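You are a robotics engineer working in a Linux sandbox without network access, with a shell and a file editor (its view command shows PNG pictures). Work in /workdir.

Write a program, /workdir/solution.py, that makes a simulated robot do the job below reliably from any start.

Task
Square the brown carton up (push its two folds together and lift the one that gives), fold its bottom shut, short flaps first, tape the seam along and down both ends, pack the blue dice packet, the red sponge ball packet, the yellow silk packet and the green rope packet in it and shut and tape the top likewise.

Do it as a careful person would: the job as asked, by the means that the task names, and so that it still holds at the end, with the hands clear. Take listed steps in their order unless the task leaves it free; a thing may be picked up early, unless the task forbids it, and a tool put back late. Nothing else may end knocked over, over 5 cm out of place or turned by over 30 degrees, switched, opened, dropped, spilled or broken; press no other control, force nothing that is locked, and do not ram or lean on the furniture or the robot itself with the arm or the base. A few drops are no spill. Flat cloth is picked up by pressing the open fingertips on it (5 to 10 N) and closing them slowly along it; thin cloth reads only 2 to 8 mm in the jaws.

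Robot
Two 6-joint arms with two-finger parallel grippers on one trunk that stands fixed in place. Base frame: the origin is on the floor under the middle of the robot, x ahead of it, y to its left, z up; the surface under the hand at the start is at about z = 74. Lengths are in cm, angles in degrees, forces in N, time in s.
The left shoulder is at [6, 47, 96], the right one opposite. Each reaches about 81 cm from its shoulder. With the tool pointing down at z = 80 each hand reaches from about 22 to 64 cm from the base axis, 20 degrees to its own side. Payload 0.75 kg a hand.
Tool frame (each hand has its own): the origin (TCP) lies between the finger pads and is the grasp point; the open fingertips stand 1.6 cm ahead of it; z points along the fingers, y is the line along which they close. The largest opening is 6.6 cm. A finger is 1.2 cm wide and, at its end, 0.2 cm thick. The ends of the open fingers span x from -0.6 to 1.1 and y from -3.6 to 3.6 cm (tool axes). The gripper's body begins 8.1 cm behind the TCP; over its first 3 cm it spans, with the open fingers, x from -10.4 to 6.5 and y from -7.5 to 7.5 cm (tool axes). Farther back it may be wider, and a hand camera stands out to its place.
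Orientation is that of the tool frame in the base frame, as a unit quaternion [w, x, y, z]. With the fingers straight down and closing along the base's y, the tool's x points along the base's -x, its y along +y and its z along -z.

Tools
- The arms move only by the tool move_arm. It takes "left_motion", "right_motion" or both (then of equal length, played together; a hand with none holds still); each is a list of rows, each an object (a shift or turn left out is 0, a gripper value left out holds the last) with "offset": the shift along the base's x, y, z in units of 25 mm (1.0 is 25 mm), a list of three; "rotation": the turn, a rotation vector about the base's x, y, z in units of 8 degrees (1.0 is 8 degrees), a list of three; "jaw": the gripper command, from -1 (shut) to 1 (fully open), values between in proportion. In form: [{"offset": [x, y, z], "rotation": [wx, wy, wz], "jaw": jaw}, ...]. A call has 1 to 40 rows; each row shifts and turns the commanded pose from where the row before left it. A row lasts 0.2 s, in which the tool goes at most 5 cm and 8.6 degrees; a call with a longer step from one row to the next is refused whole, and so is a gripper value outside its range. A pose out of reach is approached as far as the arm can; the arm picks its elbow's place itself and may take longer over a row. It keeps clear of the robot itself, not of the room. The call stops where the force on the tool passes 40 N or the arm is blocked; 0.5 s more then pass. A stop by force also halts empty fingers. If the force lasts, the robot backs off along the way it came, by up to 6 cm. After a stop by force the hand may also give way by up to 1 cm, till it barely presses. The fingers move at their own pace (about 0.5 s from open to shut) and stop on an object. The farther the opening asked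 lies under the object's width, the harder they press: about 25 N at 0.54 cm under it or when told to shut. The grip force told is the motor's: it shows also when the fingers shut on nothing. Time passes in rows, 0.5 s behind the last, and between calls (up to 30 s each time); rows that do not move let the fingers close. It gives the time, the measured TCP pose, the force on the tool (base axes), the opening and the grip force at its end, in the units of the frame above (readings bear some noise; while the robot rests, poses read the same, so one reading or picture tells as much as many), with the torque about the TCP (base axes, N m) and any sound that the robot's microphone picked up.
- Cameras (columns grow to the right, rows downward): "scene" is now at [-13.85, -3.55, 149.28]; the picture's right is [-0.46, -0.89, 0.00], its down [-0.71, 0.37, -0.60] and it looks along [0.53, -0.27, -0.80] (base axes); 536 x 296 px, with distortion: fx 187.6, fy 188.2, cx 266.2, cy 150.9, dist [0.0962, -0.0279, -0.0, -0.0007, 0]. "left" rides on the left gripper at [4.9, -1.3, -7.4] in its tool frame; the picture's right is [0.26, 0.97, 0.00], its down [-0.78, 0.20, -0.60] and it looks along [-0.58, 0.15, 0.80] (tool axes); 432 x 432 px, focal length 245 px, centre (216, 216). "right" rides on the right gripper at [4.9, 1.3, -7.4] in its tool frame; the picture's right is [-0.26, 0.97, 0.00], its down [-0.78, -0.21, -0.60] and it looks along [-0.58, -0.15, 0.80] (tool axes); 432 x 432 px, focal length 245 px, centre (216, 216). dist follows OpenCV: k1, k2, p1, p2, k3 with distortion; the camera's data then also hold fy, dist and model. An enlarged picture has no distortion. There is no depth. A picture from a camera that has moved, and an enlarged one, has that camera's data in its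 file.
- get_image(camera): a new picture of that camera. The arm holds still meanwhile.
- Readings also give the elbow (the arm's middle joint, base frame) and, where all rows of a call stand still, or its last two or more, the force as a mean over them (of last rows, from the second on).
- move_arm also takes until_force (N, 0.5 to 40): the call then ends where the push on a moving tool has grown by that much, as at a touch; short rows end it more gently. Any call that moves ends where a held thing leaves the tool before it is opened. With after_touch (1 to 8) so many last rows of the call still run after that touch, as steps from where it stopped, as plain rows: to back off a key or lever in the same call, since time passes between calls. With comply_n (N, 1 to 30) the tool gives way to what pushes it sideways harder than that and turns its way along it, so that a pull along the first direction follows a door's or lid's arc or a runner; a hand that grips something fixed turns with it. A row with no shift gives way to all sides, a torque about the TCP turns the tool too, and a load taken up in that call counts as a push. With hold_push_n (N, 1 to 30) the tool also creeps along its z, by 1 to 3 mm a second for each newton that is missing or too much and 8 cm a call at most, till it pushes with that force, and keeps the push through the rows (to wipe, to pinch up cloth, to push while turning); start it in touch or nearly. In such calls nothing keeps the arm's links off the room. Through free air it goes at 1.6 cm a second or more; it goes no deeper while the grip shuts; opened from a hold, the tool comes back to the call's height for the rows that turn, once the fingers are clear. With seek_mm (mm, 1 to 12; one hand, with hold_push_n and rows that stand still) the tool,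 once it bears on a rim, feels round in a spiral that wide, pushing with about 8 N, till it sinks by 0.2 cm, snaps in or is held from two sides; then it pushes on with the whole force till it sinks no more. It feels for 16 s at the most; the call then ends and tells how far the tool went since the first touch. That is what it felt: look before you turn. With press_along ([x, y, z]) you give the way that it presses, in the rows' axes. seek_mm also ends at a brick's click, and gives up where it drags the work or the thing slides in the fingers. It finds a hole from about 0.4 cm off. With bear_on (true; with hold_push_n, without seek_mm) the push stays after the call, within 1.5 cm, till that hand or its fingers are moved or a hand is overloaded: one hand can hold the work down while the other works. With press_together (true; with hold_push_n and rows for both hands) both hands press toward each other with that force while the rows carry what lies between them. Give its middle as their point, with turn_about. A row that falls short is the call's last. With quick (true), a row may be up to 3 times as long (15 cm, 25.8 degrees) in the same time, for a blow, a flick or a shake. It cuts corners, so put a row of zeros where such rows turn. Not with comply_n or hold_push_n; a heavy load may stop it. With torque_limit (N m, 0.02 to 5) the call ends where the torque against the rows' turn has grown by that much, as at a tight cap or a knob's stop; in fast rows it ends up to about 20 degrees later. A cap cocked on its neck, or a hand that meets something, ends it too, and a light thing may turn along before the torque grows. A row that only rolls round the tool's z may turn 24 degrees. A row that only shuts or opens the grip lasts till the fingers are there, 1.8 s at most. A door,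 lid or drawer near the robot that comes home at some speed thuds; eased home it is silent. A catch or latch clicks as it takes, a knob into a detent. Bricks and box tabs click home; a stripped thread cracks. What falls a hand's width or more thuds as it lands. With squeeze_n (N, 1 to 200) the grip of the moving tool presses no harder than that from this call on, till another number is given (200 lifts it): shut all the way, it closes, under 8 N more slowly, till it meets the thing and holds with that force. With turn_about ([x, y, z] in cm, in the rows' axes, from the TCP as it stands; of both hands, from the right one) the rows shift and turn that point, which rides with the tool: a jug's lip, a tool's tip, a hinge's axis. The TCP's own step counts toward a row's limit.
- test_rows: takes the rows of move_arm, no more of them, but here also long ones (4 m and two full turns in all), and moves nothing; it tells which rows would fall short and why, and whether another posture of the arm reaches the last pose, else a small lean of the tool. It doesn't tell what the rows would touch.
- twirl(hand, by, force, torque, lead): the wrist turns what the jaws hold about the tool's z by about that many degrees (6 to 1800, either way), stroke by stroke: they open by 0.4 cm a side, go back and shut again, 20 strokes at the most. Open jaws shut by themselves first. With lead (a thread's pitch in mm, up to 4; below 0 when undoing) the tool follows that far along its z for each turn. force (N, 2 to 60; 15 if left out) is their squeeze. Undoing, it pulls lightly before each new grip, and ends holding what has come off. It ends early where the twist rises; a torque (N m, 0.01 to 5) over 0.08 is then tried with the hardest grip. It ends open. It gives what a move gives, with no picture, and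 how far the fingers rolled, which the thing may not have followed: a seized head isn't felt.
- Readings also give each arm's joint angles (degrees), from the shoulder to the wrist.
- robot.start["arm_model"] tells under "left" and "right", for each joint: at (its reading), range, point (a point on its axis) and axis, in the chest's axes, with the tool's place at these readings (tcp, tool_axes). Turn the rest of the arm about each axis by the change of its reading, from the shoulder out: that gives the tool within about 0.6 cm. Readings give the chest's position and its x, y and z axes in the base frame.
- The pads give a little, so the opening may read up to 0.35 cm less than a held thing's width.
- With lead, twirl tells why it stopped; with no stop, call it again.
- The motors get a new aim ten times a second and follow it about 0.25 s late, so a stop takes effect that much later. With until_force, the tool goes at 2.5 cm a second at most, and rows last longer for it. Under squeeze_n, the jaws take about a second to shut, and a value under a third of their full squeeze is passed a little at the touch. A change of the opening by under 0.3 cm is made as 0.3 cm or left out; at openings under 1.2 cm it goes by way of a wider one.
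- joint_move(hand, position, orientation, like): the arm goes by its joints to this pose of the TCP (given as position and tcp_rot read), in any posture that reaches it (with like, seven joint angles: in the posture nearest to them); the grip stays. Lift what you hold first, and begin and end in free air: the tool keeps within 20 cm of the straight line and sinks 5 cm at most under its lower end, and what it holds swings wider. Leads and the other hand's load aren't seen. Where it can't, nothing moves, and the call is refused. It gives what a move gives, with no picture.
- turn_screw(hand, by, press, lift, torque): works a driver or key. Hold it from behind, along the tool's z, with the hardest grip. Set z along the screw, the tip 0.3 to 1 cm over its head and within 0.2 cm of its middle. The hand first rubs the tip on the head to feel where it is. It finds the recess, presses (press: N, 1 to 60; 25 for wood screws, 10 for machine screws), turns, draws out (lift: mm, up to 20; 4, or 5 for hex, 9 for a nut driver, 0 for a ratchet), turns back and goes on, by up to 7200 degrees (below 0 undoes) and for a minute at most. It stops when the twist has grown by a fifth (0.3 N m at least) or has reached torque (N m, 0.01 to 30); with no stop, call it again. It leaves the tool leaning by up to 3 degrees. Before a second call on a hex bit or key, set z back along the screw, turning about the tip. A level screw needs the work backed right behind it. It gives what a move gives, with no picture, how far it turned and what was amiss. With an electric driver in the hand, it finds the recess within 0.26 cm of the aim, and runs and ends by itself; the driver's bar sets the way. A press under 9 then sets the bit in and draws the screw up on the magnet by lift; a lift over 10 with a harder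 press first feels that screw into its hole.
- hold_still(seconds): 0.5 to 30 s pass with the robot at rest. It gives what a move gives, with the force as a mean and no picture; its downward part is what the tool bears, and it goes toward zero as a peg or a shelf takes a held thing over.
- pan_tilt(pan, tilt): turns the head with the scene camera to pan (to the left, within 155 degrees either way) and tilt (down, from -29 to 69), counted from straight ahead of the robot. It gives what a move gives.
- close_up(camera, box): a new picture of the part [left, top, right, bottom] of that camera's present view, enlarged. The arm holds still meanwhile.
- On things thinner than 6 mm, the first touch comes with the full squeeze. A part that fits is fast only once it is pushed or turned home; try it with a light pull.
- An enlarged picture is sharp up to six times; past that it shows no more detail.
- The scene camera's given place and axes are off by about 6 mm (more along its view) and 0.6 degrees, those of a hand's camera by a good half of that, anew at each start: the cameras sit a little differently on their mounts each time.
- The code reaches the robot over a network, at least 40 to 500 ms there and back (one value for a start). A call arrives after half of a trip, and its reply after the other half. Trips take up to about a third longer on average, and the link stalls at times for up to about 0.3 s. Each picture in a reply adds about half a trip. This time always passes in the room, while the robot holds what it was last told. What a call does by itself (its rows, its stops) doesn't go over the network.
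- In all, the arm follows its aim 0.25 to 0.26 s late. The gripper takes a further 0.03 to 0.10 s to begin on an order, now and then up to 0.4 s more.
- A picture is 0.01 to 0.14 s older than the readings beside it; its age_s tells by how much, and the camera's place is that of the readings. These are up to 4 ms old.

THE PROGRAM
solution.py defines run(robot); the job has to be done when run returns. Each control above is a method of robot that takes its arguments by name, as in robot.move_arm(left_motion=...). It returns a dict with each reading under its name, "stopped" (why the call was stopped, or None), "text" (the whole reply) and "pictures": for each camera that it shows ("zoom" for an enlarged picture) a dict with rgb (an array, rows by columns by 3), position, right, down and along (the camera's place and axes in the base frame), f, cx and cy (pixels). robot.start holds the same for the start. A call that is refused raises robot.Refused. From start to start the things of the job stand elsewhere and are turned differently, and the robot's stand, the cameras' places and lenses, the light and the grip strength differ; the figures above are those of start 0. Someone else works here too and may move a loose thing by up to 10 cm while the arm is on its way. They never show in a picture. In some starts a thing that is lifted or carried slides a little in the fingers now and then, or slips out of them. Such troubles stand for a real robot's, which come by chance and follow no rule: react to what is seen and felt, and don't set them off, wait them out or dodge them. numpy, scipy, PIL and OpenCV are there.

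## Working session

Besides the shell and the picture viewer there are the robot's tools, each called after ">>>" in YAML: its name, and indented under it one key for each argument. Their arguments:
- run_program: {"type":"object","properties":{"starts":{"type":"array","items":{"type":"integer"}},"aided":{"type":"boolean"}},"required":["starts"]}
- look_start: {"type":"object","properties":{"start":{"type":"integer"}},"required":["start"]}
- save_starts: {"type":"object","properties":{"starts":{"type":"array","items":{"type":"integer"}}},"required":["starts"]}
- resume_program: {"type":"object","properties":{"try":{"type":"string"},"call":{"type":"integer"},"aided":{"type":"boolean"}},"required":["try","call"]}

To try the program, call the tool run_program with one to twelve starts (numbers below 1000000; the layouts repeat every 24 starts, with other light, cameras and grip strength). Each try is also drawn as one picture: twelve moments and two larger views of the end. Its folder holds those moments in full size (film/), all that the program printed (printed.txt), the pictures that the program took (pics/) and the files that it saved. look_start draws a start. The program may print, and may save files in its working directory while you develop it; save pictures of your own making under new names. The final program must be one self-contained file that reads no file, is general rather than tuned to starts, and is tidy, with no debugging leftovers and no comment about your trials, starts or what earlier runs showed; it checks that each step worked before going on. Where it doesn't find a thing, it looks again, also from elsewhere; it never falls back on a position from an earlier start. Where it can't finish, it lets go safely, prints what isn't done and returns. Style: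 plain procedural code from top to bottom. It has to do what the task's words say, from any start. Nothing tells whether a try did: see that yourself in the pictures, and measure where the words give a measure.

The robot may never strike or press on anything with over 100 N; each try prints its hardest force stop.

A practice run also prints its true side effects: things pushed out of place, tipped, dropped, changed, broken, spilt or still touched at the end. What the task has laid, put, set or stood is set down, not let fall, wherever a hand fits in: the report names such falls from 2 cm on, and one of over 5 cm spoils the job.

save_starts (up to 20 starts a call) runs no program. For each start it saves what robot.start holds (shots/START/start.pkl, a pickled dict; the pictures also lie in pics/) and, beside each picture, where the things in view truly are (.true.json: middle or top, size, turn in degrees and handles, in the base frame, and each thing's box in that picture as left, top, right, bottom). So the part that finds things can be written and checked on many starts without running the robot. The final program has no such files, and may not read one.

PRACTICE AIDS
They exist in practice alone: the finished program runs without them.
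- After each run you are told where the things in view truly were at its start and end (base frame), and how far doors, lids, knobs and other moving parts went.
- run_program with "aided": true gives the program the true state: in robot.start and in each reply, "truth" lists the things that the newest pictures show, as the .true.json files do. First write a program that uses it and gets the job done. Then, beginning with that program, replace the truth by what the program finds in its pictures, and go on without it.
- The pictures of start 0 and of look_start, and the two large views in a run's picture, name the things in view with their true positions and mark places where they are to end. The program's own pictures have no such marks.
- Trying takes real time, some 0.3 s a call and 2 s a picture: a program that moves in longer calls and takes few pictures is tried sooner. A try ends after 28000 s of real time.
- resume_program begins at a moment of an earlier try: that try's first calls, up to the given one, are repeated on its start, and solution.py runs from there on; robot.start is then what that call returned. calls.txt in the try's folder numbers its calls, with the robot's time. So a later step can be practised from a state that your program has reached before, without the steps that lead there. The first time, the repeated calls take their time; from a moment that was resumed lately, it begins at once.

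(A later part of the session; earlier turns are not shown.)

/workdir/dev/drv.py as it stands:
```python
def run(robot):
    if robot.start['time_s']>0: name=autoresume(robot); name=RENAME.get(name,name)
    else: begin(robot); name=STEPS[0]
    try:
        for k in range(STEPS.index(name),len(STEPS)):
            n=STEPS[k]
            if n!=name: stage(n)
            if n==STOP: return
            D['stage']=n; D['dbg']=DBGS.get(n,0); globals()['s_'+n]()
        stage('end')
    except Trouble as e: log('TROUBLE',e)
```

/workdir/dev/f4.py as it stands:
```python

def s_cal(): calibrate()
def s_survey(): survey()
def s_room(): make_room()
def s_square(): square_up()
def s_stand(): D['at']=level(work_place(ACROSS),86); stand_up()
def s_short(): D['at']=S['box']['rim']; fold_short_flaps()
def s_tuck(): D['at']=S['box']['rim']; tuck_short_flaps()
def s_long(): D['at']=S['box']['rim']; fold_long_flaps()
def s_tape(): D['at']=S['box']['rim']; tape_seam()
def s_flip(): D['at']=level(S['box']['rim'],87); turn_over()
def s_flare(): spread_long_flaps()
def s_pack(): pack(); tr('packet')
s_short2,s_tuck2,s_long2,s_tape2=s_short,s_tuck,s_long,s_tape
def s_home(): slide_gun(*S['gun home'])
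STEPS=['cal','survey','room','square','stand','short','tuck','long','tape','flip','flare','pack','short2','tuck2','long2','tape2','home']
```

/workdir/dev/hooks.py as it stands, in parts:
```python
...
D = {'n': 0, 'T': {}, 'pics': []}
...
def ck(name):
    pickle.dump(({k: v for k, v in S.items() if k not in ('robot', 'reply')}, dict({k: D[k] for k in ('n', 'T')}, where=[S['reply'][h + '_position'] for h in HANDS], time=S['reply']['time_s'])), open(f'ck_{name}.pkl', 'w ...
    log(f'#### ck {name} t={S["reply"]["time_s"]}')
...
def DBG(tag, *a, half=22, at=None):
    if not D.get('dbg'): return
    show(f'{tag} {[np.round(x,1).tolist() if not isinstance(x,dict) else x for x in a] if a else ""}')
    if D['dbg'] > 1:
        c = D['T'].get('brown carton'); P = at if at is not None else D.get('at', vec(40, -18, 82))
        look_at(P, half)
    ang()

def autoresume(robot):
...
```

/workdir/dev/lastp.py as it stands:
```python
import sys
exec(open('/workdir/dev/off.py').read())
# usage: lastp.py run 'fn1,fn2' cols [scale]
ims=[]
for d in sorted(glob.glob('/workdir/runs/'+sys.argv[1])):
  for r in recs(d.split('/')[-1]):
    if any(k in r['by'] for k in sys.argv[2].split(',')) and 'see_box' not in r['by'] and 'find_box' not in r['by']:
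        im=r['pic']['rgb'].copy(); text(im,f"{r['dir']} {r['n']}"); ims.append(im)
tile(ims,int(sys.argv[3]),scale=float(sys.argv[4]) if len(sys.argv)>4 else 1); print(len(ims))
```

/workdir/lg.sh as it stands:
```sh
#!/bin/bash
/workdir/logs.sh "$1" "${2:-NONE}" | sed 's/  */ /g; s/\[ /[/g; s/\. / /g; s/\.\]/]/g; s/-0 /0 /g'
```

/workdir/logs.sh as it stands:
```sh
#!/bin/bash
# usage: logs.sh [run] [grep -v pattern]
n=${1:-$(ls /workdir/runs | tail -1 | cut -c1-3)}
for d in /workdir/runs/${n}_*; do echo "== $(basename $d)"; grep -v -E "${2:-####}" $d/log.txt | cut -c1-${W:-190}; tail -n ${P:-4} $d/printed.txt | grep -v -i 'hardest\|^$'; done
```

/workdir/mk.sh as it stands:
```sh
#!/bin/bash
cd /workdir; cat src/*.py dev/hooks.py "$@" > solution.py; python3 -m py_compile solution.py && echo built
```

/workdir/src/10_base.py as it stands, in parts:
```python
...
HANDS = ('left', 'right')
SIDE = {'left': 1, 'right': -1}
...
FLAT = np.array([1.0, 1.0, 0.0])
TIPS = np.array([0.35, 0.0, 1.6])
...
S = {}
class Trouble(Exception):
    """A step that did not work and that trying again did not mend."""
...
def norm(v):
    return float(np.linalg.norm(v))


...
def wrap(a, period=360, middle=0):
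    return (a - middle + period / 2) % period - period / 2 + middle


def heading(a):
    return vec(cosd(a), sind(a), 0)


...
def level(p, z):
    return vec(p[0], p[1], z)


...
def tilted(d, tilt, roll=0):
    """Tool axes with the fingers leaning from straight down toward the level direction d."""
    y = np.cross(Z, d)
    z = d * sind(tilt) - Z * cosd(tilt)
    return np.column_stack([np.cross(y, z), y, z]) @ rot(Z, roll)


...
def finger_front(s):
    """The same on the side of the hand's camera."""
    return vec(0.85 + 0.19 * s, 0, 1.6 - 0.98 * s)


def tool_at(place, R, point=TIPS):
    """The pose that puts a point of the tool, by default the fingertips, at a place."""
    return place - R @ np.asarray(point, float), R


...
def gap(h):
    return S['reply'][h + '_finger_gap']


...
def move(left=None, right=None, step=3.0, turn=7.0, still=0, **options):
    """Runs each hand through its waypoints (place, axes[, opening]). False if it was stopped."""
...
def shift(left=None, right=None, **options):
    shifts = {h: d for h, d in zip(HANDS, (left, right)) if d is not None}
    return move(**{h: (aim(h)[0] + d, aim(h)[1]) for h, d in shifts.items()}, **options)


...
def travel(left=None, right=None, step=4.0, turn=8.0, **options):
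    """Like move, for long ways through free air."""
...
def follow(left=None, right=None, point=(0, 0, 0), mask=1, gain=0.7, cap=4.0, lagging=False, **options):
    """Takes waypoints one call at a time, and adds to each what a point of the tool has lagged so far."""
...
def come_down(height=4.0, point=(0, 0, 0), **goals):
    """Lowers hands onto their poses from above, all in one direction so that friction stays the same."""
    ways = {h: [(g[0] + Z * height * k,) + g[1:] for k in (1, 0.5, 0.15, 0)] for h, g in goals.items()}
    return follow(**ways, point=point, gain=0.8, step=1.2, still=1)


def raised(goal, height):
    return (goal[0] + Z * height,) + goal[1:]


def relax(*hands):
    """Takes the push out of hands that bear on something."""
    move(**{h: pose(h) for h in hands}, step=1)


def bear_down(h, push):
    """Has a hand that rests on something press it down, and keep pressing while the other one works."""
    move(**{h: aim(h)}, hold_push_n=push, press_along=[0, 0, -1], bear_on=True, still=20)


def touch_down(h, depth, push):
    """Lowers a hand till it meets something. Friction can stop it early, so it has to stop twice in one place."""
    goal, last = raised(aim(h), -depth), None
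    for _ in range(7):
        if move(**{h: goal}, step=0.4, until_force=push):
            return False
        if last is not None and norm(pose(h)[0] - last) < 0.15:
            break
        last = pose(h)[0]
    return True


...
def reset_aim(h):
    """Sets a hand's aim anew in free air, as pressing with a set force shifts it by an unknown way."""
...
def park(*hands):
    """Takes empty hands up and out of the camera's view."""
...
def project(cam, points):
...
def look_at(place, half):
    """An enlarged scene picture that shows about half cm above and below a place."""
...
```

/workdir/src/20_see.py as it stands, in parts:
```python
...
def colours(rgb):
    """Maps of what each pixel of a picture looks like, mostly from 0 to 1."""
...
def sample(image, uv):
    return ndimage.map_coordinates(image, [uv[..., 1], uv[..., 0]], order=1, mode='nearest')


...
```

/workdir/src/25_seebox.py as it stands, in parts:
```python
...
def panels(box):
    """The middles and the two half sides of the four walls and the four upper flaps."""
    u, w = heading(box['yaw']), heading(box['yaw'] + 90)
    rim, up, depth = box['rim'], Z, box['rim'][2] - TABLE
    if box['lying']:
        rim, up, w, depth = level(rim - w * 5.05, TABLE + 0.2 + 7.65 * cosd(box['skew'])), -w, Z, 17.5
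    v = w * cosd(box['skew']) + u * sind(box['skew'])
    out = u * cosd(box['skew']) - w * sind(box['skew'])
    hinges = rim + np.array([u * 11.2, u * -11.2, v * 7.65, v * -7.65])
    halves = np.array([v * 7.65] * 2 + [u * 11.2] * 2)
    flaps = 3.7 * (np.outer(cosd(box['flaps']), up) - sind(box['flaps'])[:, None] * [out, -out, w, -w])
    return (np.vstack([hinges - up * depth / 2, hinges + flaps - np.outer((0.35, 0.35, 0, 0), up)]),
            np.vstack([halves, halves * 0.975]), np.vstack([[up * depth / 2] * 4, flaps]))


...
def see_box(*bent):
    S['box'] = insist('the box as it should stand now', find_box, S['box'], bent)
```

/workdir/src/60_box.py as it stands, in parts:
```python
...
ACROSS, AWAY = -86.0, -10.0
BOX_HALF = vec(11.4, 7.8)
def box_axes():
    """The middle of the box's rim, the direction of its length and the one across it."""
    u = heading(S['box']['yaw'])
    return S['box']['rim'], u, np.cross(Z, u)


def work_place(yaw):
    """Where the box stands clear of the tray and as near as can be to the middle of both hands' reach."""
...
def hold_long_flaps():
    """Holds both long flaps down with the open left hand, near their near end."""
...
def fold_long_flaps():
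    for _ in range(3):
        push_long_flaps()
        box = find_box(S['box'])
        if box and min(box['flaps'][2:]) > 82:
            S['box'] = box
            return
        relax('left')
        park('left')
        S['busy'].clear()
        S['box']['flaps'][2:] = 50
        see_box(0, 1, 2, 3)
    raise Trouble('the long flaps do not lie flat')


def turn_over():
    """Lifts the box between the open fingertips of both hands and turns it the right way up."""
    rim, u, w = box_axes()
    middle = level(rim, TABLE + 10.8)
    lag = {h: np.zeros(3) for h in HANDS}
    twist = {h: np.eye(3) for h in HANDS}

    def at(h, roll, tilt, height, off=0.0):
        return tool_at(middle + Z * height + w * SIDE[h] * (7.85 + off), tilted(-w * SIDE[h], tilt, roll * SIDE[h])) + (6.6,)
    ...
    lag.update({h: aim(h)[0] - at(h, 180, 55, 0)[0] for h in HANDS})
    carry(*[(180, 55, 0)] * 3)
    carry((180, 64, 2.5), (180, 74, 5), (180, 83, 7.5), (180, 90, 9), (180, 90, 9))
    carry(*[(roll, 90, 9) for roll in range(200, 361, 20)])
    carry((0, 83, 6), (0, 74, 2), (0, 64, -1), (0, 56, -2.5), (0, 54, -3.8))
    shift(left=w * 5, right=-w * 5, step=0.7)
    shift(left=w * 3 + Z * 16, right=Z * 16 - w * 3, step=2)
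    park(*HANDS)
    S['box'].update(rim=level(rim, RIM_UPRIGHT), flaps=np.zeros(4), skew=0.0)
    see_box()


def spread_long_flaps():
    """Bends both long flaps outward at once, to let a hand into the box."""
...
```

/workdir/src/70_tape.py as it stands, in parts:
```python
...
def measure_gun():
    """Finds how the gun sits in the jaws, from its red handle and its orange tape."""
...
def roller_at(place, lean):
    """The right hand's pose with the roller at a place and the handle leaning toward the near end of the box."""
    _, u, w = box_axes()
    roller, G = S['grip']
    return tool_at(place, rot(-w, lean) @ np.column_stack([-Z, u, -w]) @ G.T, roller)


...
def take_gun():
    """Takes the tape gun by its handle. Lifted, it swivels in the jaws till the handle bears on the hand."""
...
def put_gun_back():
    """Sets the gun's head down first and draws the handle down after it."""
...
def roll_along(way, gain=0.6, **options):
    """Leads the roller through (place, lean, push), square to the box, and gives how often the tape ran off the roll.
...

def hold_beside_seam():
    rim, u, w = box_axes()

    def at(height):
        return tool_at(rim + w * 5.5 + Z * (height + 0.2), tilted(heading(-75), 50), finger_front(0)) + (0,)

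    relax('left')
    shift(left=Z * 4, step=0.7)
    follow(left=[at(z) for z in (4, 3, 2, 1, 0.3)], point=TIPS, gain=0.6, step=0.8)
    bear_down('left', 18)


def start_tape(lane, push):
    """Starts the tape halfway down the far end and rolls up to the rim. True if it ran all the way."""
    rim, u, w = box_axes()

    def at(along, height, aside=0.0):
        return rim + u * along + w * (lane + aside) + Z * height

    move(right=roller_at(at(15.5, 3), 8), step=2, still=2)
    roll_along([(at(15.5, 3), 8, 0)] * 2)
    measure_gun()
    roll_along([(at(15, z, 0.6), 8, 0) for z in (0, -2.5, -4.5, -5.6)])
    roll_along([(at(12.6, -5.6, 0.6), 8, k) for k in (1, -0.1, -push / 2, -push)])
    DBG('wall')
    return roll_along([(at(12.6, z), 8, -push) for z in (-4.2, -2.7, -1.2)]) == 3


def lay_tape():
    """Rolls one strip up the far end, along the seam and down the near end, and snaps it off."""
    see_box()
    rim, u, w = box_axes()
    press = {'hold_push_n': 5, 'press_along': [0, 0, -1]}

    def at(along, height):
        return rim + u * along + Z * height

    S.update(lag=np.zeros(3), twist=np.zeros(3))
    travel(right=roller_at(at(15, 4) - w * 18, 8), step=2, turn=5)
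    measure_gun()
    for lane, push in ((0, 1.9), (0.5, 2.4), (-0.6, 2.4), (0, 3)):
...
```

View /workdir/view/a.png

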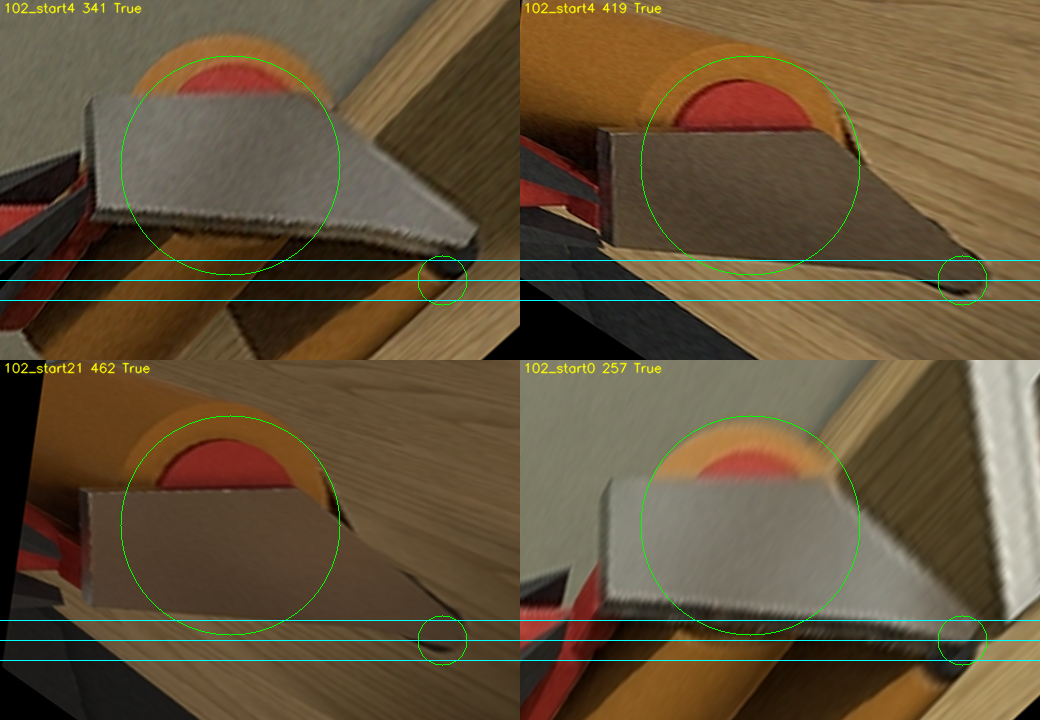

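```bash
cd /workdir && cp -r src /tmp/src_before_turn && python3 - <<'E'
s=open('src/70_tape.py').read()
a=s.index('def hold_beside_seam')
s=s[:a]+'''def hold_beside_seam():
    rim, u, w = box_axes()

    def at(height):
        return tool_at(rim + w * 5.5 + Z * (height + 0.2), tilted(heading(-75), 50), finger_front(0)) + (0,)

    let_up('left')
    follow(left=[at(z) for z in (6, 4, 3, 2, 1, 0.3)], point=TIPS, gain=0.6, step=0.8)
    bear_down('left', 10)


def lay_tape():
    """Rolls one strip from halfway down the far end up and all along the seam, and snaps it off."""
    see_box()
    rim, u, w = box_axes()
    press = {'hold_push_n': 6, 'press_along': [0, 0, -1]}

    def at(along, height, aside=0.0):
        return rim + u * along + w * aside + Z * height

    S.update(lag=np.zeros(3), twist=np.zeros(3))
    travel(right=roller_at(at(15, 4, -18), 3), step=2, turn=5)
    measure_gun()
    move(right=roller_at(at(15.5, 3), 3), step=2, still=2)
    roll_along([(at(15.5, 3), 3, 0)] * 2)
    measure_gun()
    roll_along([(at(15, z), 3, 0) for z in (0, -2.5, -4.5, -6)])

    # The roller presses hard enough once the handle levers the jaws open a little.
    unloaded = gap('right')
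    for push in np.arange(-1, 4.3, 0.65):
        roll_along([(at(12.6, -6, 0.3), 3, -push)])
        if gap('right') > unloaded + 0.1:
            break
    DBG('wall', push)
    roll_along([(at(12.6, z), 3, -push) for z in (-5, -3.8, -2.5, -1.2)])
    roll_along([(at(12.6, 0), 6, -push / 2)])
    S['lag'] -= w * (w @ S['lag']) / 2
    roll_along([(at(12.2, 1), 9, -0.2), (at(11.4, 1.6), 12, 0), (at(10.4, 1.6), 15, 0)])
    DBG('rim')
    measure_gun()
    roll_along([(at(10.2, 1.6), 15, 0)], still=10, **press)
    roll_along([(at(x, 1.6), 15, 0) for x in (8.7, 7, 5.2)], **press)
    hold_beside_seam()
    DBG('aside')
    measure_gun()
    roll_along([(at(x, 1.6), 15, 0) for x in np.linspace(2.7, -9.8, 6)], **press)
    DBG('near')
    shift(right=Z * 8, step=1)
    shift(right=Z * 5 - w * 16, step=1.5)
    reset_aim('right')
    let_up('left')
    park('left')
    S['busy'] = {'right'}
    S['box']['strip'] = True


def tape_shows():
    """Whether the tape lies all along the seam and down the near end."""
    rim, u, _ = box_axes()
    cam = look_at(rim - u * 3, 14)
    orange = colours(cam['rgb'])['orange']
    seam = np.linspace(rim + u * 10.3, rim - u * 10.8, 40) + Z * 0.2
    tail = np.linspace(rim - Z, rim - Z * 4.2, 8) - u * 11.4
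    return all((sample(orange, project(cam, points)) > 0.4).mean() > 0.9 for points in (seam, tail))


def tape_seam():
    """Tapes the flaps that the left hand holds down.

    The jaws can only press the roller on the far end, and the camera only sees the near one. So the box
    is turned round after each strip, till both ends have shown their tape.
    """
    near = far = False
    for attempt in range(8):
        if not far:
            if attempt:
                hold_long_flaps()
            take_gun()
            lay_tape()
            put_gun_back()
            see_box()
        turn_round()
        near, far = tape_shows(), near
        if near and far:
            S['box']['taped'] = True
            return
    raise Trouble('the tape does not stick all the way')
'''
open('src/70_tape.py','w').write(s)

s=open('src/10_base.py').read()
s=s.replace('''def touch_down(''','''def let_up(h):
    shift(**{h: Z * 7}, step=1)
    reset_aim(h)


def touch_down(''')
open('src/10_base.py','w').write(s)

s=open('src/60_box.py').read()
s=s.replace('''        relax('left')
        park('left')
        S['busy'].clear()''','''        let_up('left')
        park('left')
        S['busy'].clear()''')
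s=s.replace('''def turn_over():''','''def slide_box(side, turn):
    """Holds the shut box between both hands, the left one on the wall that faces side, and turns it on the table."""
    rim, yaw = S['box']['rim'], S['box']['yaw']
    half = BOX_HALF[round((side - yaw) / 90) % 2]
    stray = (rim - work_place(yaw)) * FLAT

    def at(h, t, off):
        out = heading(side + turn * t) * SIDE[h]
        spot = level(work_place(yaw + turn * t) + stray * (1 - t), rim[2] - 3.5) + out * (half + off)
        if h == 'left':
            return tool_at(spot, tilted(heading((side + turn * t) / 3 - 101), 48)) + (0,)
        return tool_at(spot, tilted(-out, 24)) + (6.6,)

    travel(**{h: raised(at(h, 0, 2.5), 13) for h in HANDS})
    come_down(7, **{h: at(h, 0, 2.2) for h in HANDS}, point=TIPS)
    way = [(0, 1), (0, 0)] + [(t, -0.2) for t in np.linspace(0, 1, int(abs(turn) / 9) + 3)]
    DBG('beside', side, turn)
    follow(**{h: [at(h, *point) for point in way + way[-1:]] for h in HANDS}, point=TIPS, gain=0.5, cap=5,
           lagging=True, step=0.7, turn=4)
    DBG('slid')
    shift(**{h: heading(side + turn) * SIDE[h] * 4 for h in HANDS}, step=0.8)
    shift(left=Z * 12, right=Z * 12, step=2)
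    park(*HANDS)
    S['box'].update(rim=level(work_place(yaw + turn), rim[2]), yaw=yaw + turn)
    see_box()


def turn_round():
    """Turns the shut box end for end, in as many grips as the left hand's reach asks for."""
    S['box']['yaw'] -= 180
    for _ in range(8):
        rest = AWAY - S['box']['yaw']
        if abs(rest) < 5 and norm((work_place(AWAY) - S['box']['rim']) * FLAT) < 2:
            return
        side = wrap(S['box']['yaw'], 90, 95)
        slide_box(side, min(rest, 152 - side))
    if abs(AWAY - S['box']['yaw']) > 12:
        raise Trouble('I cannot turn the box round')


def turn_over():''')
s=s.replace("flaps=np.zeros(4), skew=0.0)\n    see_box()\n\n\ndef spread","flaps=np.zeros(4), skew=0.0, strip=False)\n    see_box()\n\n\ndef spread")
open('src/60_box.py','w').write(s)

s=open('src/25_seebox.py').read()
s=s.replace("""    return (np.vstack([hinges - up""","""    if box.get('strip'):
        flaps[2:] *= 0.71
    return (np.vstack([hinges - up""")
open('src/25_seebox.py','w').write(s)
E
cat > dev/x1.py <<'E'
def run(robot):
    autoresume(robot); D['stage']='tape'; D['at']=S['box']['rim']
    bear_down('left',18); D['dbg']=1
    lay_tape(); put_gun_back(); see_box(); ck('turn'); D['dbg']=2; turn_round(); tape_shows()
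E
./mk.sh dev/x1.py
```

```text
built
```

>>> resume_program:
  try: "103_start0"
  call: 254
  aided: true

```text
start 0: the program crashed; ended at 469 s after 0 calls; force stops 0; side effects: post carton back bottom is still touched; post carton front bottom is still touched; post gun is still touched; picture: runs/109_start0/film.png
truly, at the start (base frame, cm): brown carton middle [41.4, -26.1, 74.2], turned -71.0 degrees; blue dice packet middle [30.9, 4.9, 76.0], turned -96.0 degrees; brown carton inside top [37.2, -27.6, 81.8], turned -71.0 degrees; red sponge ball packet middle [38.2, 9.2, 76.5], turned -101.0 degrees; yellow silk packet middle [43.9, 3.2, 75.8], turned -97.0 degrees; green rope packet middle [50.7, 6.2, 76.3], turned -102.0 degrees; stock tray middle [40.7, 5.8, 74.6], turned -99.0 degrees; brown carton left bottom flap middle [32.3, -25.5, 74.8], turned to 0.0 degrees (shut 90.0, open 0.0); brown carton front bottom flap middle [33.0, -29.0, 74.2], turned to 0.0 degrees (shut 90.0, open 0.0); brown carton left wall middle [40.3, -22.8, 74.8], turned to 2.0 degrees (shut 90.0, open 0.0); brown carton back bottom flap middle [37.9, -43.2, 75.1], turned to 0.0 degrees (shut 90.0, open 0.0); brown carton back wall middle [46.3, -40.3, 75.1], turned to 178.0 degrees (shut 90.0, open 0.0); brown carton left top flap middle [48.3, -20.0, 74.8], turned to 0.0 degrees (shut 90.0, open 0.0); brown carton front top flap middle [49.8, -23.2, 74.2], turned to 0.0 degrees (shut 90.0, open 0.0); brown carton back top flap middle [54.7, -37.4, 75.1], turned to 0.0 degrees (shut 90.0, open 0.0); red tape gun middle [48.2, -57.3, 76.9], turned 7.0 degrees
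truly, at the end (base frame, cm): brown carton middle [37.4, -23.5, 86.6], turned -10.0 degrees; blue dice packet middle [30.9, 4.9, 76.0], turned -96.0 degrees; brown carton inside top [38.7, -16.0, 91.1], turned -10.0 degrees; red sponge ball packet middle [38.2, 9.2, 76.5], turned -101.0 degrees; yellow silk packet middle [43.9, 3.2, 75.8], turned -97.0 degrees; brown carton left bottom flap middle [31.1, -14.5, 91.2], turned to 91.1 degrees (shut 90.0, open 0.0); brown carton back bottom flap middle [38.7, -12.0, 91.7], turned to 90.3 degrees (shut 90.0, open 0.0); brown carton front bottom flap middle [38.0, -19.8, 91.7], turned to 90.4 degrees (shut 90.0, open 0.0); red tape gun middle [39.5, -51.2, 98.7], turned -92.0 degrees; brown carton left wall middle [27.3, -14.0, 86.6], turned to 92.3 degrees (shut 90.0, open 0.0); brown carton left top flap middle [27.3, -14.0, 78.1], turned to 0.0 degrees (shut 90.0, open 0.0); brown carton front top flap middle [37.4, -23.4, 77.8], turned to 2.0 degrees (shut 90.0, open 0.0); stock tray middle [40.7, 5.8, 74.6], turned -99.0 degrees
truly, parts that move: brown carton left bottom flap turns from 90 (shut) to 0 (open) degrees: 0 at the start, 0 to 91.1 on the way, 91.1 at the end; brown carton front bottom flap turns from 90 (shut) to 0 (open) degrees: 0 at the start, 0 to 90.4 on the way, 90.4 at the end; brown carton left wall turns from 90 (shut) to 0 (open) degrees: 2 at the start, 2 to 92.3 on the way, 92.3 at the end; brown carton back bottom flap turns from 90 (shut) to 0 (open) degrees: 0 at the start, 0 to 90.3 on the way, 90.3 at the end; brown carton back wall turns from 90 (shut) to 0 (open) degrees: 178 at the start, 178 to 178 on the way, 178 at the end; brown carton left top flap turns from 90 (shut) to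 0 (open) degrees: 0 at the start, 0 to 0 on the way, 0 at the end; brown carton front top flap turns from 90 (shut) to 0 (open) degrees: 0 at the start, 0 to 2 on the way, 2 at the end; brown carton back top flap turns from 90 (shut) to 0 (open) degrees: 0 at the start, 0 to 0 on the way, 0 at the end
Traceback (most recent call last):
  File "solution.py", line 1898, in <module>
    traced('gun_lies_at'); traced('tape_shows'); traced('start_tape'); traced('push_folds', lambda r, *a: log('push_folds', a[2], r))
                                                 ~~~~~~^^^^^^^^^^^^^^
  File "solution.py", line 1771, in traced
    f = globals()[name]
        ~~~~~~~~~^^^^^^
KeyError: 'start_tape'
```

```bash
cd /workdir && W=170 ./lg.sh "" ' A |rim \[|near|aside'| sed 's/e\[[^]]*\] T/T/; s/ F\[[^]]*\] L[0-9]*//'; python3 dev/lastp.py '109*' DBG,tape_shows 4
```

```text
== 109_start0
 File "solution.py", line 1771, in traced
 f = globals()[name]
 ~~~~~~~~~^^^^^^
KeyError: 'start_tape'Traceback (most recent call last):
  File "/workdir/dev/lastp.py", line 9, in <module>
    tile(ims,int(sys.argv[3]),scale=float(sys.argv[4]) if len(sys.argv)>4 else 1); print(len(ims))
    ~~~~^^^^^^^^^^^^^^^^^^^^^^^^^^^^^^^^^^^^^^^^^^^^^^^^^^^^^^^^^^^^^^^^^^^^^^^^^
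  File "<string>", line 17, in tile
ValueError: max() iterable argument is empty
```

```bash
cd /workdir && ls && cat mk.sh go.sh && cat dev/hooks.py && wc -l src/*.py
```

```text
__pycache__
dev
go.sh
last.sh
lg.sh
log.txt
logs.sh
mk.sh
mont.py
pics
runs
shots
solution.py
src
start0
view
#!/bin/bash
cd /workdir; cat src/*.py dev/hooks.py "$@" > solution.py; python3 -m py_compile solution.py && echo built
#!/bin/bash
# usage: go.sh STOP "dict(stage=level)"
cd /workdir; (cat dev/f4.py; echo "STOP='$1'; DBGS=${2:-{\}}; RENAME={'end':'${3:-end}'}"; cat dev/drv.py) > dev/_cur.py; ./mk.sh dev/_cur.py


# ================================================================ DEV
import re, pickle, builtins, time, sys, glob, traceback
np.set_printoptions(precision=1, suppress=True, linewidth=200)
_log = open('log.txt', 'w')
D = {'n': 0, 'T': {}, 'pics': []}
def log(*a):
    builtins.print(f"[{D['n']}]", *a, file=_log, flush=True)
def _truth(r):
    for t in r.get('truth') or []: D['T'][t['name']] = t
def call(name, **args):
    r = getattr(S['robot'], name)(**args)
    D['n'] += 1
    if 'left_position' in r: S['reply'] = r
    _truth(r)
    if name in ('close_up', 'get_image'):
        f = sys._getframe(1); st = []
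        while f and len(st) < 5: st.append(f.f_code.co_name); f = f.f_back
        pic = list(r['pictures'].values())[0]
        rec = dict(n=D['n'], by=st, tag=D.get('tag'), stage=D.get('stage'), cam=args['camera'], pic={k: v for k, v in pic.items()}, T={k: dict(v) for k, v in D['T'].items()},
                   seen=[t['name'] for t in r.get('truth') or []], reply={k: v for k, v in S['reply'].items() if k not in ('pictures', 'truth', 'arm_model')},
                   S={k: v for k, v in S.items() if k not in ('robot', 'reply', 'scene', 'back', 'sights', 'heard')})
        pickle.dump(rec, open(f"p{D['n']:04d}.pkl", 'wb'))
    elif 'text' in r:
        extra = [l for l in r['text'].split('\n') if l and not l.startswith(('time_s', 'left_', 'right_', 'chest', 'head', 'left joints', 'right joints', 'stops so far', 'stopped in'))]
        ex = ' / '.join(extra)
        if r.get('stopped') and 'until_force' not in args: log('  STOP', re.sub(r'the force on the tool passed its limit|\(the readings.*', '', str(r['stopped']))[11:90], sys._getframe(2).f_code.co_name, sys._getframe(3).f_code.co_name)
        ex = re.sub(r'hand out of reach, approached as far as the arm can: |\(1 is at the shoulder\)', '', ex)
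        if ex and ('short by' in ex or ('heard' in ex and 'heard: rip' not in ex) or D.get('verbose')): log('  >>', ex[:160])
    return r
def show(tag='', hands=HANDS):
    r = S['reply']; s = f"{tag} t={r['time_s']}"
    for h in hands:
        p, R = pose(h); cp, cR = aim(h)
        s += f" | {h[0]} p{p} e{p-cp} a{norm(rotvec(R@cR.T)):.1f} F{vec(*r[h+'_wrist_force'])} g{gap(h)}"
    log(s)
def ck(name):
    pickle.dump(({k: v for k, v in S.items() if k not in ('robot', 'reply')}, dict({k: D[k] for k in ('n', 'T')}, where=[S['reply'][h + '_position'] for h in HANDS], time=S['reply']['time_s'])), open(f'ck_{name}.pkl', 'wb'))
    log(f'#### ck {name} t={S["reply"]["time_s"]}')
def resume(robot, run, name):
    s, d = pickle.load(open(glob.glob(f'/workdir/runs/{run:03d}_*/ck_{name}.pkl')[0], 'rb'))
    S.update(dict(crept=set())); S.update(s); D.update(d); S['robot'] = robot; S['reply'] = robot.start; _truth(robot.start)
def ang():
    o = [''.join(w[0] for w in n.split()[2:]) + f"={t['now']:.0f}" for n, t in sorted(D['T'].items()) if 'now' in t]
    c = D['T'].get('brown carton')
    log('     A', ' '.join(o), *([c['centre'], c['yaw'], c['tilt']] if c else []))
def tr(*names):
    for n, t in D['T'].items():
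        if any(k in n for k in names): log('     T', n.replace('brown carton', 'bc'), t.get('centre', t.get('top')), *[f'{k}={t[k]}' for k in ('yaw', 'tilt', 'now') if k in t])
_call0 = call
def call(name, **args):
    old = {k: vec(*t['centre']) for k, t in D['T'].items() if 'centre' in t}
    r = _call0(name, **args)
    for t in r.get('truth') or []:
        n = t['name']
        if n in old and n in D.get('seen', ()) and ('packet' in n or n in ('brown carton', 'red tape gun', 'stock tray', 'carton leaflet')):
            d = norm(vec(*t['centre']) - old[n]); near = min(norm(pose(h)[0] - old[n]) for h in HANDS)
            held = n == 'brown carton' or gap('right') < 5 or gap('left') < 5
            if d > 1.0 and (not held or n in ('stock tray', 'carton leaflet')): log('  MOVED', n, old[n], t['centre'], f'hand {near:.0f}', [f.name for f in traceback.extract_stack()[-5:-1]])
    D['seen'] = [t['name'] for t in r.get('truth') or []]
    return r
def traced(name, after=None):
    f = globals()[name]
    def g(*a, **k):
        r = f(*a, **k)
        if after: after(r, *a, **k)
        else: log(name, r if r is not None else '')
        return r
    globals()[name] = g
def _cmp(name, r, t, period, fix=None):
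    if r is None: log(name, 'NOT FOUND'); return
    if t is None: log(name, r[0], f'{r[1]:.0f}'); return
    c = vec(*t['centre']) + (fix(t) if fix else 0)
    log(name, r[0], f'{r[1]:.0f}', 'err', (r[0] - c)[:2], f"{wrap(r[1] - t['yaw'], period):.0f}")
traced('find_flat', lambda r: _cmp('flat', r, D['T'].get('brown carton'), 360, lambda t: heading(t['yaw']) * 7.5))
traced('find_gun', lambda r: _cmp('gun', r, D['T'].get('red tape gun'), 360))
traced('find_packet', lambda r, n, *a: _cmp(n, r, ([t for k, t in D['T'].items() if k.startswith(n) and 'packet' in k] or [None])[0], 180))
traced('fit_errors', lambda r, v: log('cal', r[0], f'{r[1]:.2f}'))
traced('touch_down', lambda r, h, *a: log('touch', h, r, f'tip z {min((pose(h)[0] + FINGERS[[0,1,2,3,8,9,10,11]] * vec(1, gap(h) / 6.6 + .03, 1) @ pose(h)[1].T)[:, 2]):.2f}'))
def stage(name):
    D['stage'] = name; ck(name)

def DBG(tag, *a, half=22, at=None):
    if not D.get('dbg'): return
    show(f'{tag} {[np.round(x,1).tolist() if not isinstance(x,dict) else x for x in a] if a else ""}')
    if D['dbg'] > 1:
        c = D['T'].get('brown carton'); P = at if at is not None else D.get('at', vec(40, -18, 82))
        look_at(P, half)
    ang()

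def autoresume(robot):
    best = None
    for f in glob.glob('/workdir/runs/*/ck_*.pkl'):
        d, name = f.rsplit('/', 1); name = name[3:-4]
        if int(d.split('/')[-1][:3]) < 55: continue
        l = [l for l in open(d + '/log.txt') if f'#### ck {name} t=' in l]
        if not l: continue
        dt = abs(float(l[-1].split(' t=')[1]) - robot.start['time_s'])
        if dt > 8: continue
        s, dd = pickle.load(open(f, 'rb'))
        e = sum(norm(vec(*w) - robot.start[h + '_position']) for h, w in zip(HANDS, dd.get('where', [s['aim'][h][0] for h in HANDS]))) + 0.1 * dt
        if best is None or e < best[0]: best = (e, s, dd, d, name)
    e, s, dd, d, name = best
    S.update(crept=set()); S.update(s); D.update(dd); S['robot'] = robot; S['reply'] = robot.start; _truth(robot.start); log(d[14:], name, f'{e:.2f}')
    return name

def true_box():
    T = D['T']; a = vec(*T['brown carton']['centre']); c = T['brown carton']; b = S['box']
    P = {n[13:]: t for n, t in T.items() if n.startswith('brown carton ') and n in D['seen']}
    yaw = wrap(c['yaw'], 180, b['yaw']); u = heading(yaw); w = np.cross(Z, u)
    bw = [t['now'] for n, t in P.items() if n == 'back wall'] + [180 - t['now'] for n, t in P.items() if n in ('left wall', 'right wall')]
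    back = [vec(*P['back wall']['centre'])] if 'back wall' in P else [vec(*t['pivot']) for n, t in P.items() if n.startswith('back') and 'flap' in n and not b.get('lying')]
    skew = b.get('skew', 0)
    if back:
        m = (a + back[0]) / 2; d = back[0] - a
        skew = -wrap(bearing(d) - yaw - 90, 180) if not b.get('lying') else np.degrees(np.arctan2(d @ u, d[2]))
    else: m = a + w * 7.65 * np.sign((b['rim'] - a) @ w)
    flaps = b['flaps'].copy()
    if not b.get('lying'):
        for n, t in P.items():
            d = vec(*t.get('centre', m)) - m
            if 'flap' in n and ('bottom' in n) == (b['rim'][2] > 88):
                k = (0 if d @ u > 0 else 1) if n.split()[0] in ('left', 'right') else (2 if d @ w > 0 else 3)
                flaps[k] = t['now']
    return dict(rim=level(m, b['rim'][2]), yaw=yaw, skew=skew, flaps=flaps, wall=180 - bw[0] if bw else 90, tilt=c['tilt'], z=m[2])
def _see_truth():
    b = S['box']; look_at(level(b['rim'], b['rim'][2] - 3), 22); t = true_box()
    log('box', t['rim'], f"{t['yaw']:.0f}", t['flaps'], f"skew {t['skew']:.0f} tilt {t['tilt']} z {t['z']:.1f}")
    b.update(rim=t['rim'], yaw=t['yaw'], flaps=t['flaps'], skew=t['skew'])
if 'see_box' not in globals(): see_box = _see_truth
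_call1 = call
def call(name, **args):
    r = _call1(name, **args)
    if name == 'move_arm' and D.get('dbg') == 3 and not D['stage'].startswith('tape') and min(pose(h)[0][2] for h in HANDS) < D.get('zmax', 97) and not any(f.name in ('come_down','travel','touch_down') for f in traceback.extract_stack()[-6:]):
        look_at(D.get('at', vec(40, -18, 82)), D.get('half', 22))
        s = ''
        for h in HANDS:
            if h + '_motion' in args:
                p, R = pose(h); s += f" {h[0]}{p + R @ TIPS} F{np.round(vec(*S['reply'][h + '_wrist_force'])).astype(int)}"
        T = D['T']; o = [''.join(w[0] for w in n.split()[2:]) + f"={t['now']:.0f}" for n, t in sorted(T.items()) if 'now' in t and n in D['seen'] and abs(t['now']) > 3 and n.split()[2:] not in (['back', 'wall'],)]
        c = T.get('brown carton'); log(s, *o, c['centre'], c['yaw'], c['tilt'])
    return r

def true_gun():
    g = D['T']['red tape gun']; G = vec(*g['centre']); d = G - vec(*g['handles'][0]); y = -pose('right')[1][:, 1]
    n = unit(np.cross(d, y)); gx = rot(n, -np.degrees(np.arctan2(1.8, 9.3))) @ unit(d); gy = np.cross(n, gx)
    return G + 14.1 * gx - 5 * gy, np.column_stack([gx, gy, n])
def _gun_truth():
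    p, R = pose('right'); look_at(p + R @ S['grip'][0] * 0.5, 19); c, G = true_gun()
    S['grip'] = R.T @ (c - p), R.T @ G; log('gun in hand', S['grip'][0], 'gx', S['grip'][1][:, 0].round(2).tolist(), 'model', gun_in_hand(45)[0], gun_in_hand(45)[1][:, 0].round(2).tolist())
if 'measure_gun' not in globals(): measure_gun = _gun_truth
def DBG_ROLL(place, lean, lag):
    if not D.get('dbg'): return
    rim, u, w = box_axes(); B = np.column_stack([u, w, Z]); p, R = pose('right')
    s = 'RIP' if heard('rip') else ''
    if D['dbg'] > 2:
        look_at(level(rim, rim[2] + 2), 20); c = D['T']['brown carton']; g = D['T']['red tape gun']; s += f" gun {g['tilt']} {g['yaw']:.0f}"
    log(f" {(place - rim) @ B} {lean} est {(roller() - rim) @ B} lag {lag @ B} skew {rotvec(R @ roller_at(place, lean)[1].T) @ B} tw {S['twist'] @ B} F{np.round(force('right') @ B).astype(int)}", s)
traced('measure_gun', lambda r: log('seat', S['seat'], f'{r:.0f}', 'true tilt', D['T']['red tape gun']['tilt'], 'est %.1f' % (90 - abs(np.degrees(np.arcsin((pose('right')[1] @ S['grip'][1])[2, 2]))))))

traced('packet_near', lambda r, h, n, *a: _cmp(h + ' sees ' + n, r, ([t for k, t in D['T'].items() if k.startswith(n) and 'packet' in k] or [None])[0], 180))

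def DBG_FLIP(point, goals):
    if not D.get('dbg'): return
    rim, u, w = box_axes(); B = np.column_stack([u, w, Z])
    log('  flip', point, *[f"{h[0]} {(pose(h)[0] - g[0]) @ B} {rotvec(pose(h)[1] @ g[1].T) @ B} F{force(h) @ w:.0f}" for h, g in goals.items()])

def from_picture(robot, run, n):
    r = pickle.load(open(glob.glob(f'/workdir/runs/{run:03d}_*/p{n:04d}.pkl')[0], 'rb'))
    st = glob.glob(f'/workdir/runs/{run:03d}_*')[0].split('_')[-1]
    s, d = pickle.load(open([f for f in sorted(glob.glob(f'/workdir/runs/*_{st}/ck_*.pkl')) if int(f.split('/')[-2][:3]) <= run][-1], 'rb'))
    S.update(s); S.update(r['S']); D.update(n=n, T=r['T'], stage='tape', seen=r['seen']); S['robot'] = robot; S['reply'] = robot.start

def _box_after(r, cam, expected, *a):
    f, fit = r; keep = S.get('box'); S['box'] = f
    try:
        t = true_box(); e = '' if f['lying'] else f"err {(f['rim'] - t['rim'])[:2]}"
        log('box', f['rim'], f"{f['yaw']:.0f} fit {fit:.2f}", e, f"{f['yaw'] - t['yaw']:.0f} skew {f['skew']:.0f}/{t['skew']:.0f}", f['flaps'].round().astype(int), t['flaps'].round().astype(int), *([f"wall {t['wall']:.0f}"] if f['lying'] else [f"TILT {t['tilt']}"] if abs(t['tilt'] - 90) > 1 else []))
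    except Exception as e: log('box', f, fit)
    S['box'] = keep
traced('fit_box', _box_after)
_tg1 = true_gun
def true_gun():
    g = D['T']['red tape gun']; G = vec(*g['centre']); d = unit(G - vec(*g['handles'][0])); n0 = _tg1()[1][:, 2]
    if abs(d[2]) > 0.85: return _tg1()
    n = min((rot(d, a) @ n0 for a in np.arange(-25, 25, 0.25)), key=lambda n: abs(n[2] - cosd(g['tilt'])))
    gx = rot(n, -np.degrees(np.arctan2(1.8, 9.3))) @ d; A = np.column_stack([gx, np.cross(n, gx), n])
    return G + A @ GUN_ROLLER, A

traced('gun_lies_at'); traced('tape_shows'); traced('start_tape'); traced('push_folds', lambda r, *a: log('push_folds', a[2], r))

def troller():
    look_at(level(S['box']['rim'], S['box']['rim'][2] + 4), 24); t = true_box(); c, G = true_gun()
    u = heading(t['yaw']); B = np.column_stack([u, np.cross(Z, u), Z]); p, R = pose('right'); g = R.T @ G
    rim0 = D.setdefault('rim0', t['rim'])
    return dict(r=(c - t['rim']) @ B, lean=np.degrees(np.arctan2(G[:, 0] @ u, -G[2, 0])), side=np.degrees(np.arcsin(G[:, 0] @ B[:, 1])),
                sw=np.degrees(np.arctan2(g[2, 0], g[0, 0])), pry=np.degrees(np.arcsin(g[1, 0])), box=((t['rim'] - rim0) @ B)[:2], yaw=t['yaw'], tilt=t['tilt'], B=B)
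def DBG_ROLL(place, lean, lag=None):
    if not D.get('dbg'): return
    rim, u, w = box_axes(); B = np.column_stack([u, w, Z])
    s = ''.join(k[0].upper() for k in ('rip', 'snap') if heard(k)); t = troller()
    log(f"{(place - rim) @ B} {lean:.0f} e{(roller() - rim) @ B} T{t['r']} l{t['lean']:.0f} sw{t['sw']:.0f} pry{t['pry']:.0f} g{gap('right'):.2f} b{t['box']} {t['yaw']:.0f} F{np.round(force('right') @ B).astype(int)} L{force('left')[2]:.0f}", s)
  363 src/10_base.py
  171 src/20_see.py
  129 src/25_seebox.py
  111 src/30_calibrate.py
  216 src/50_flat.py
  333 src/60_box.py
  214 src/70_tape.py
  159 src/80_pack.py
   11 src/90_run.py
 1707 total
```

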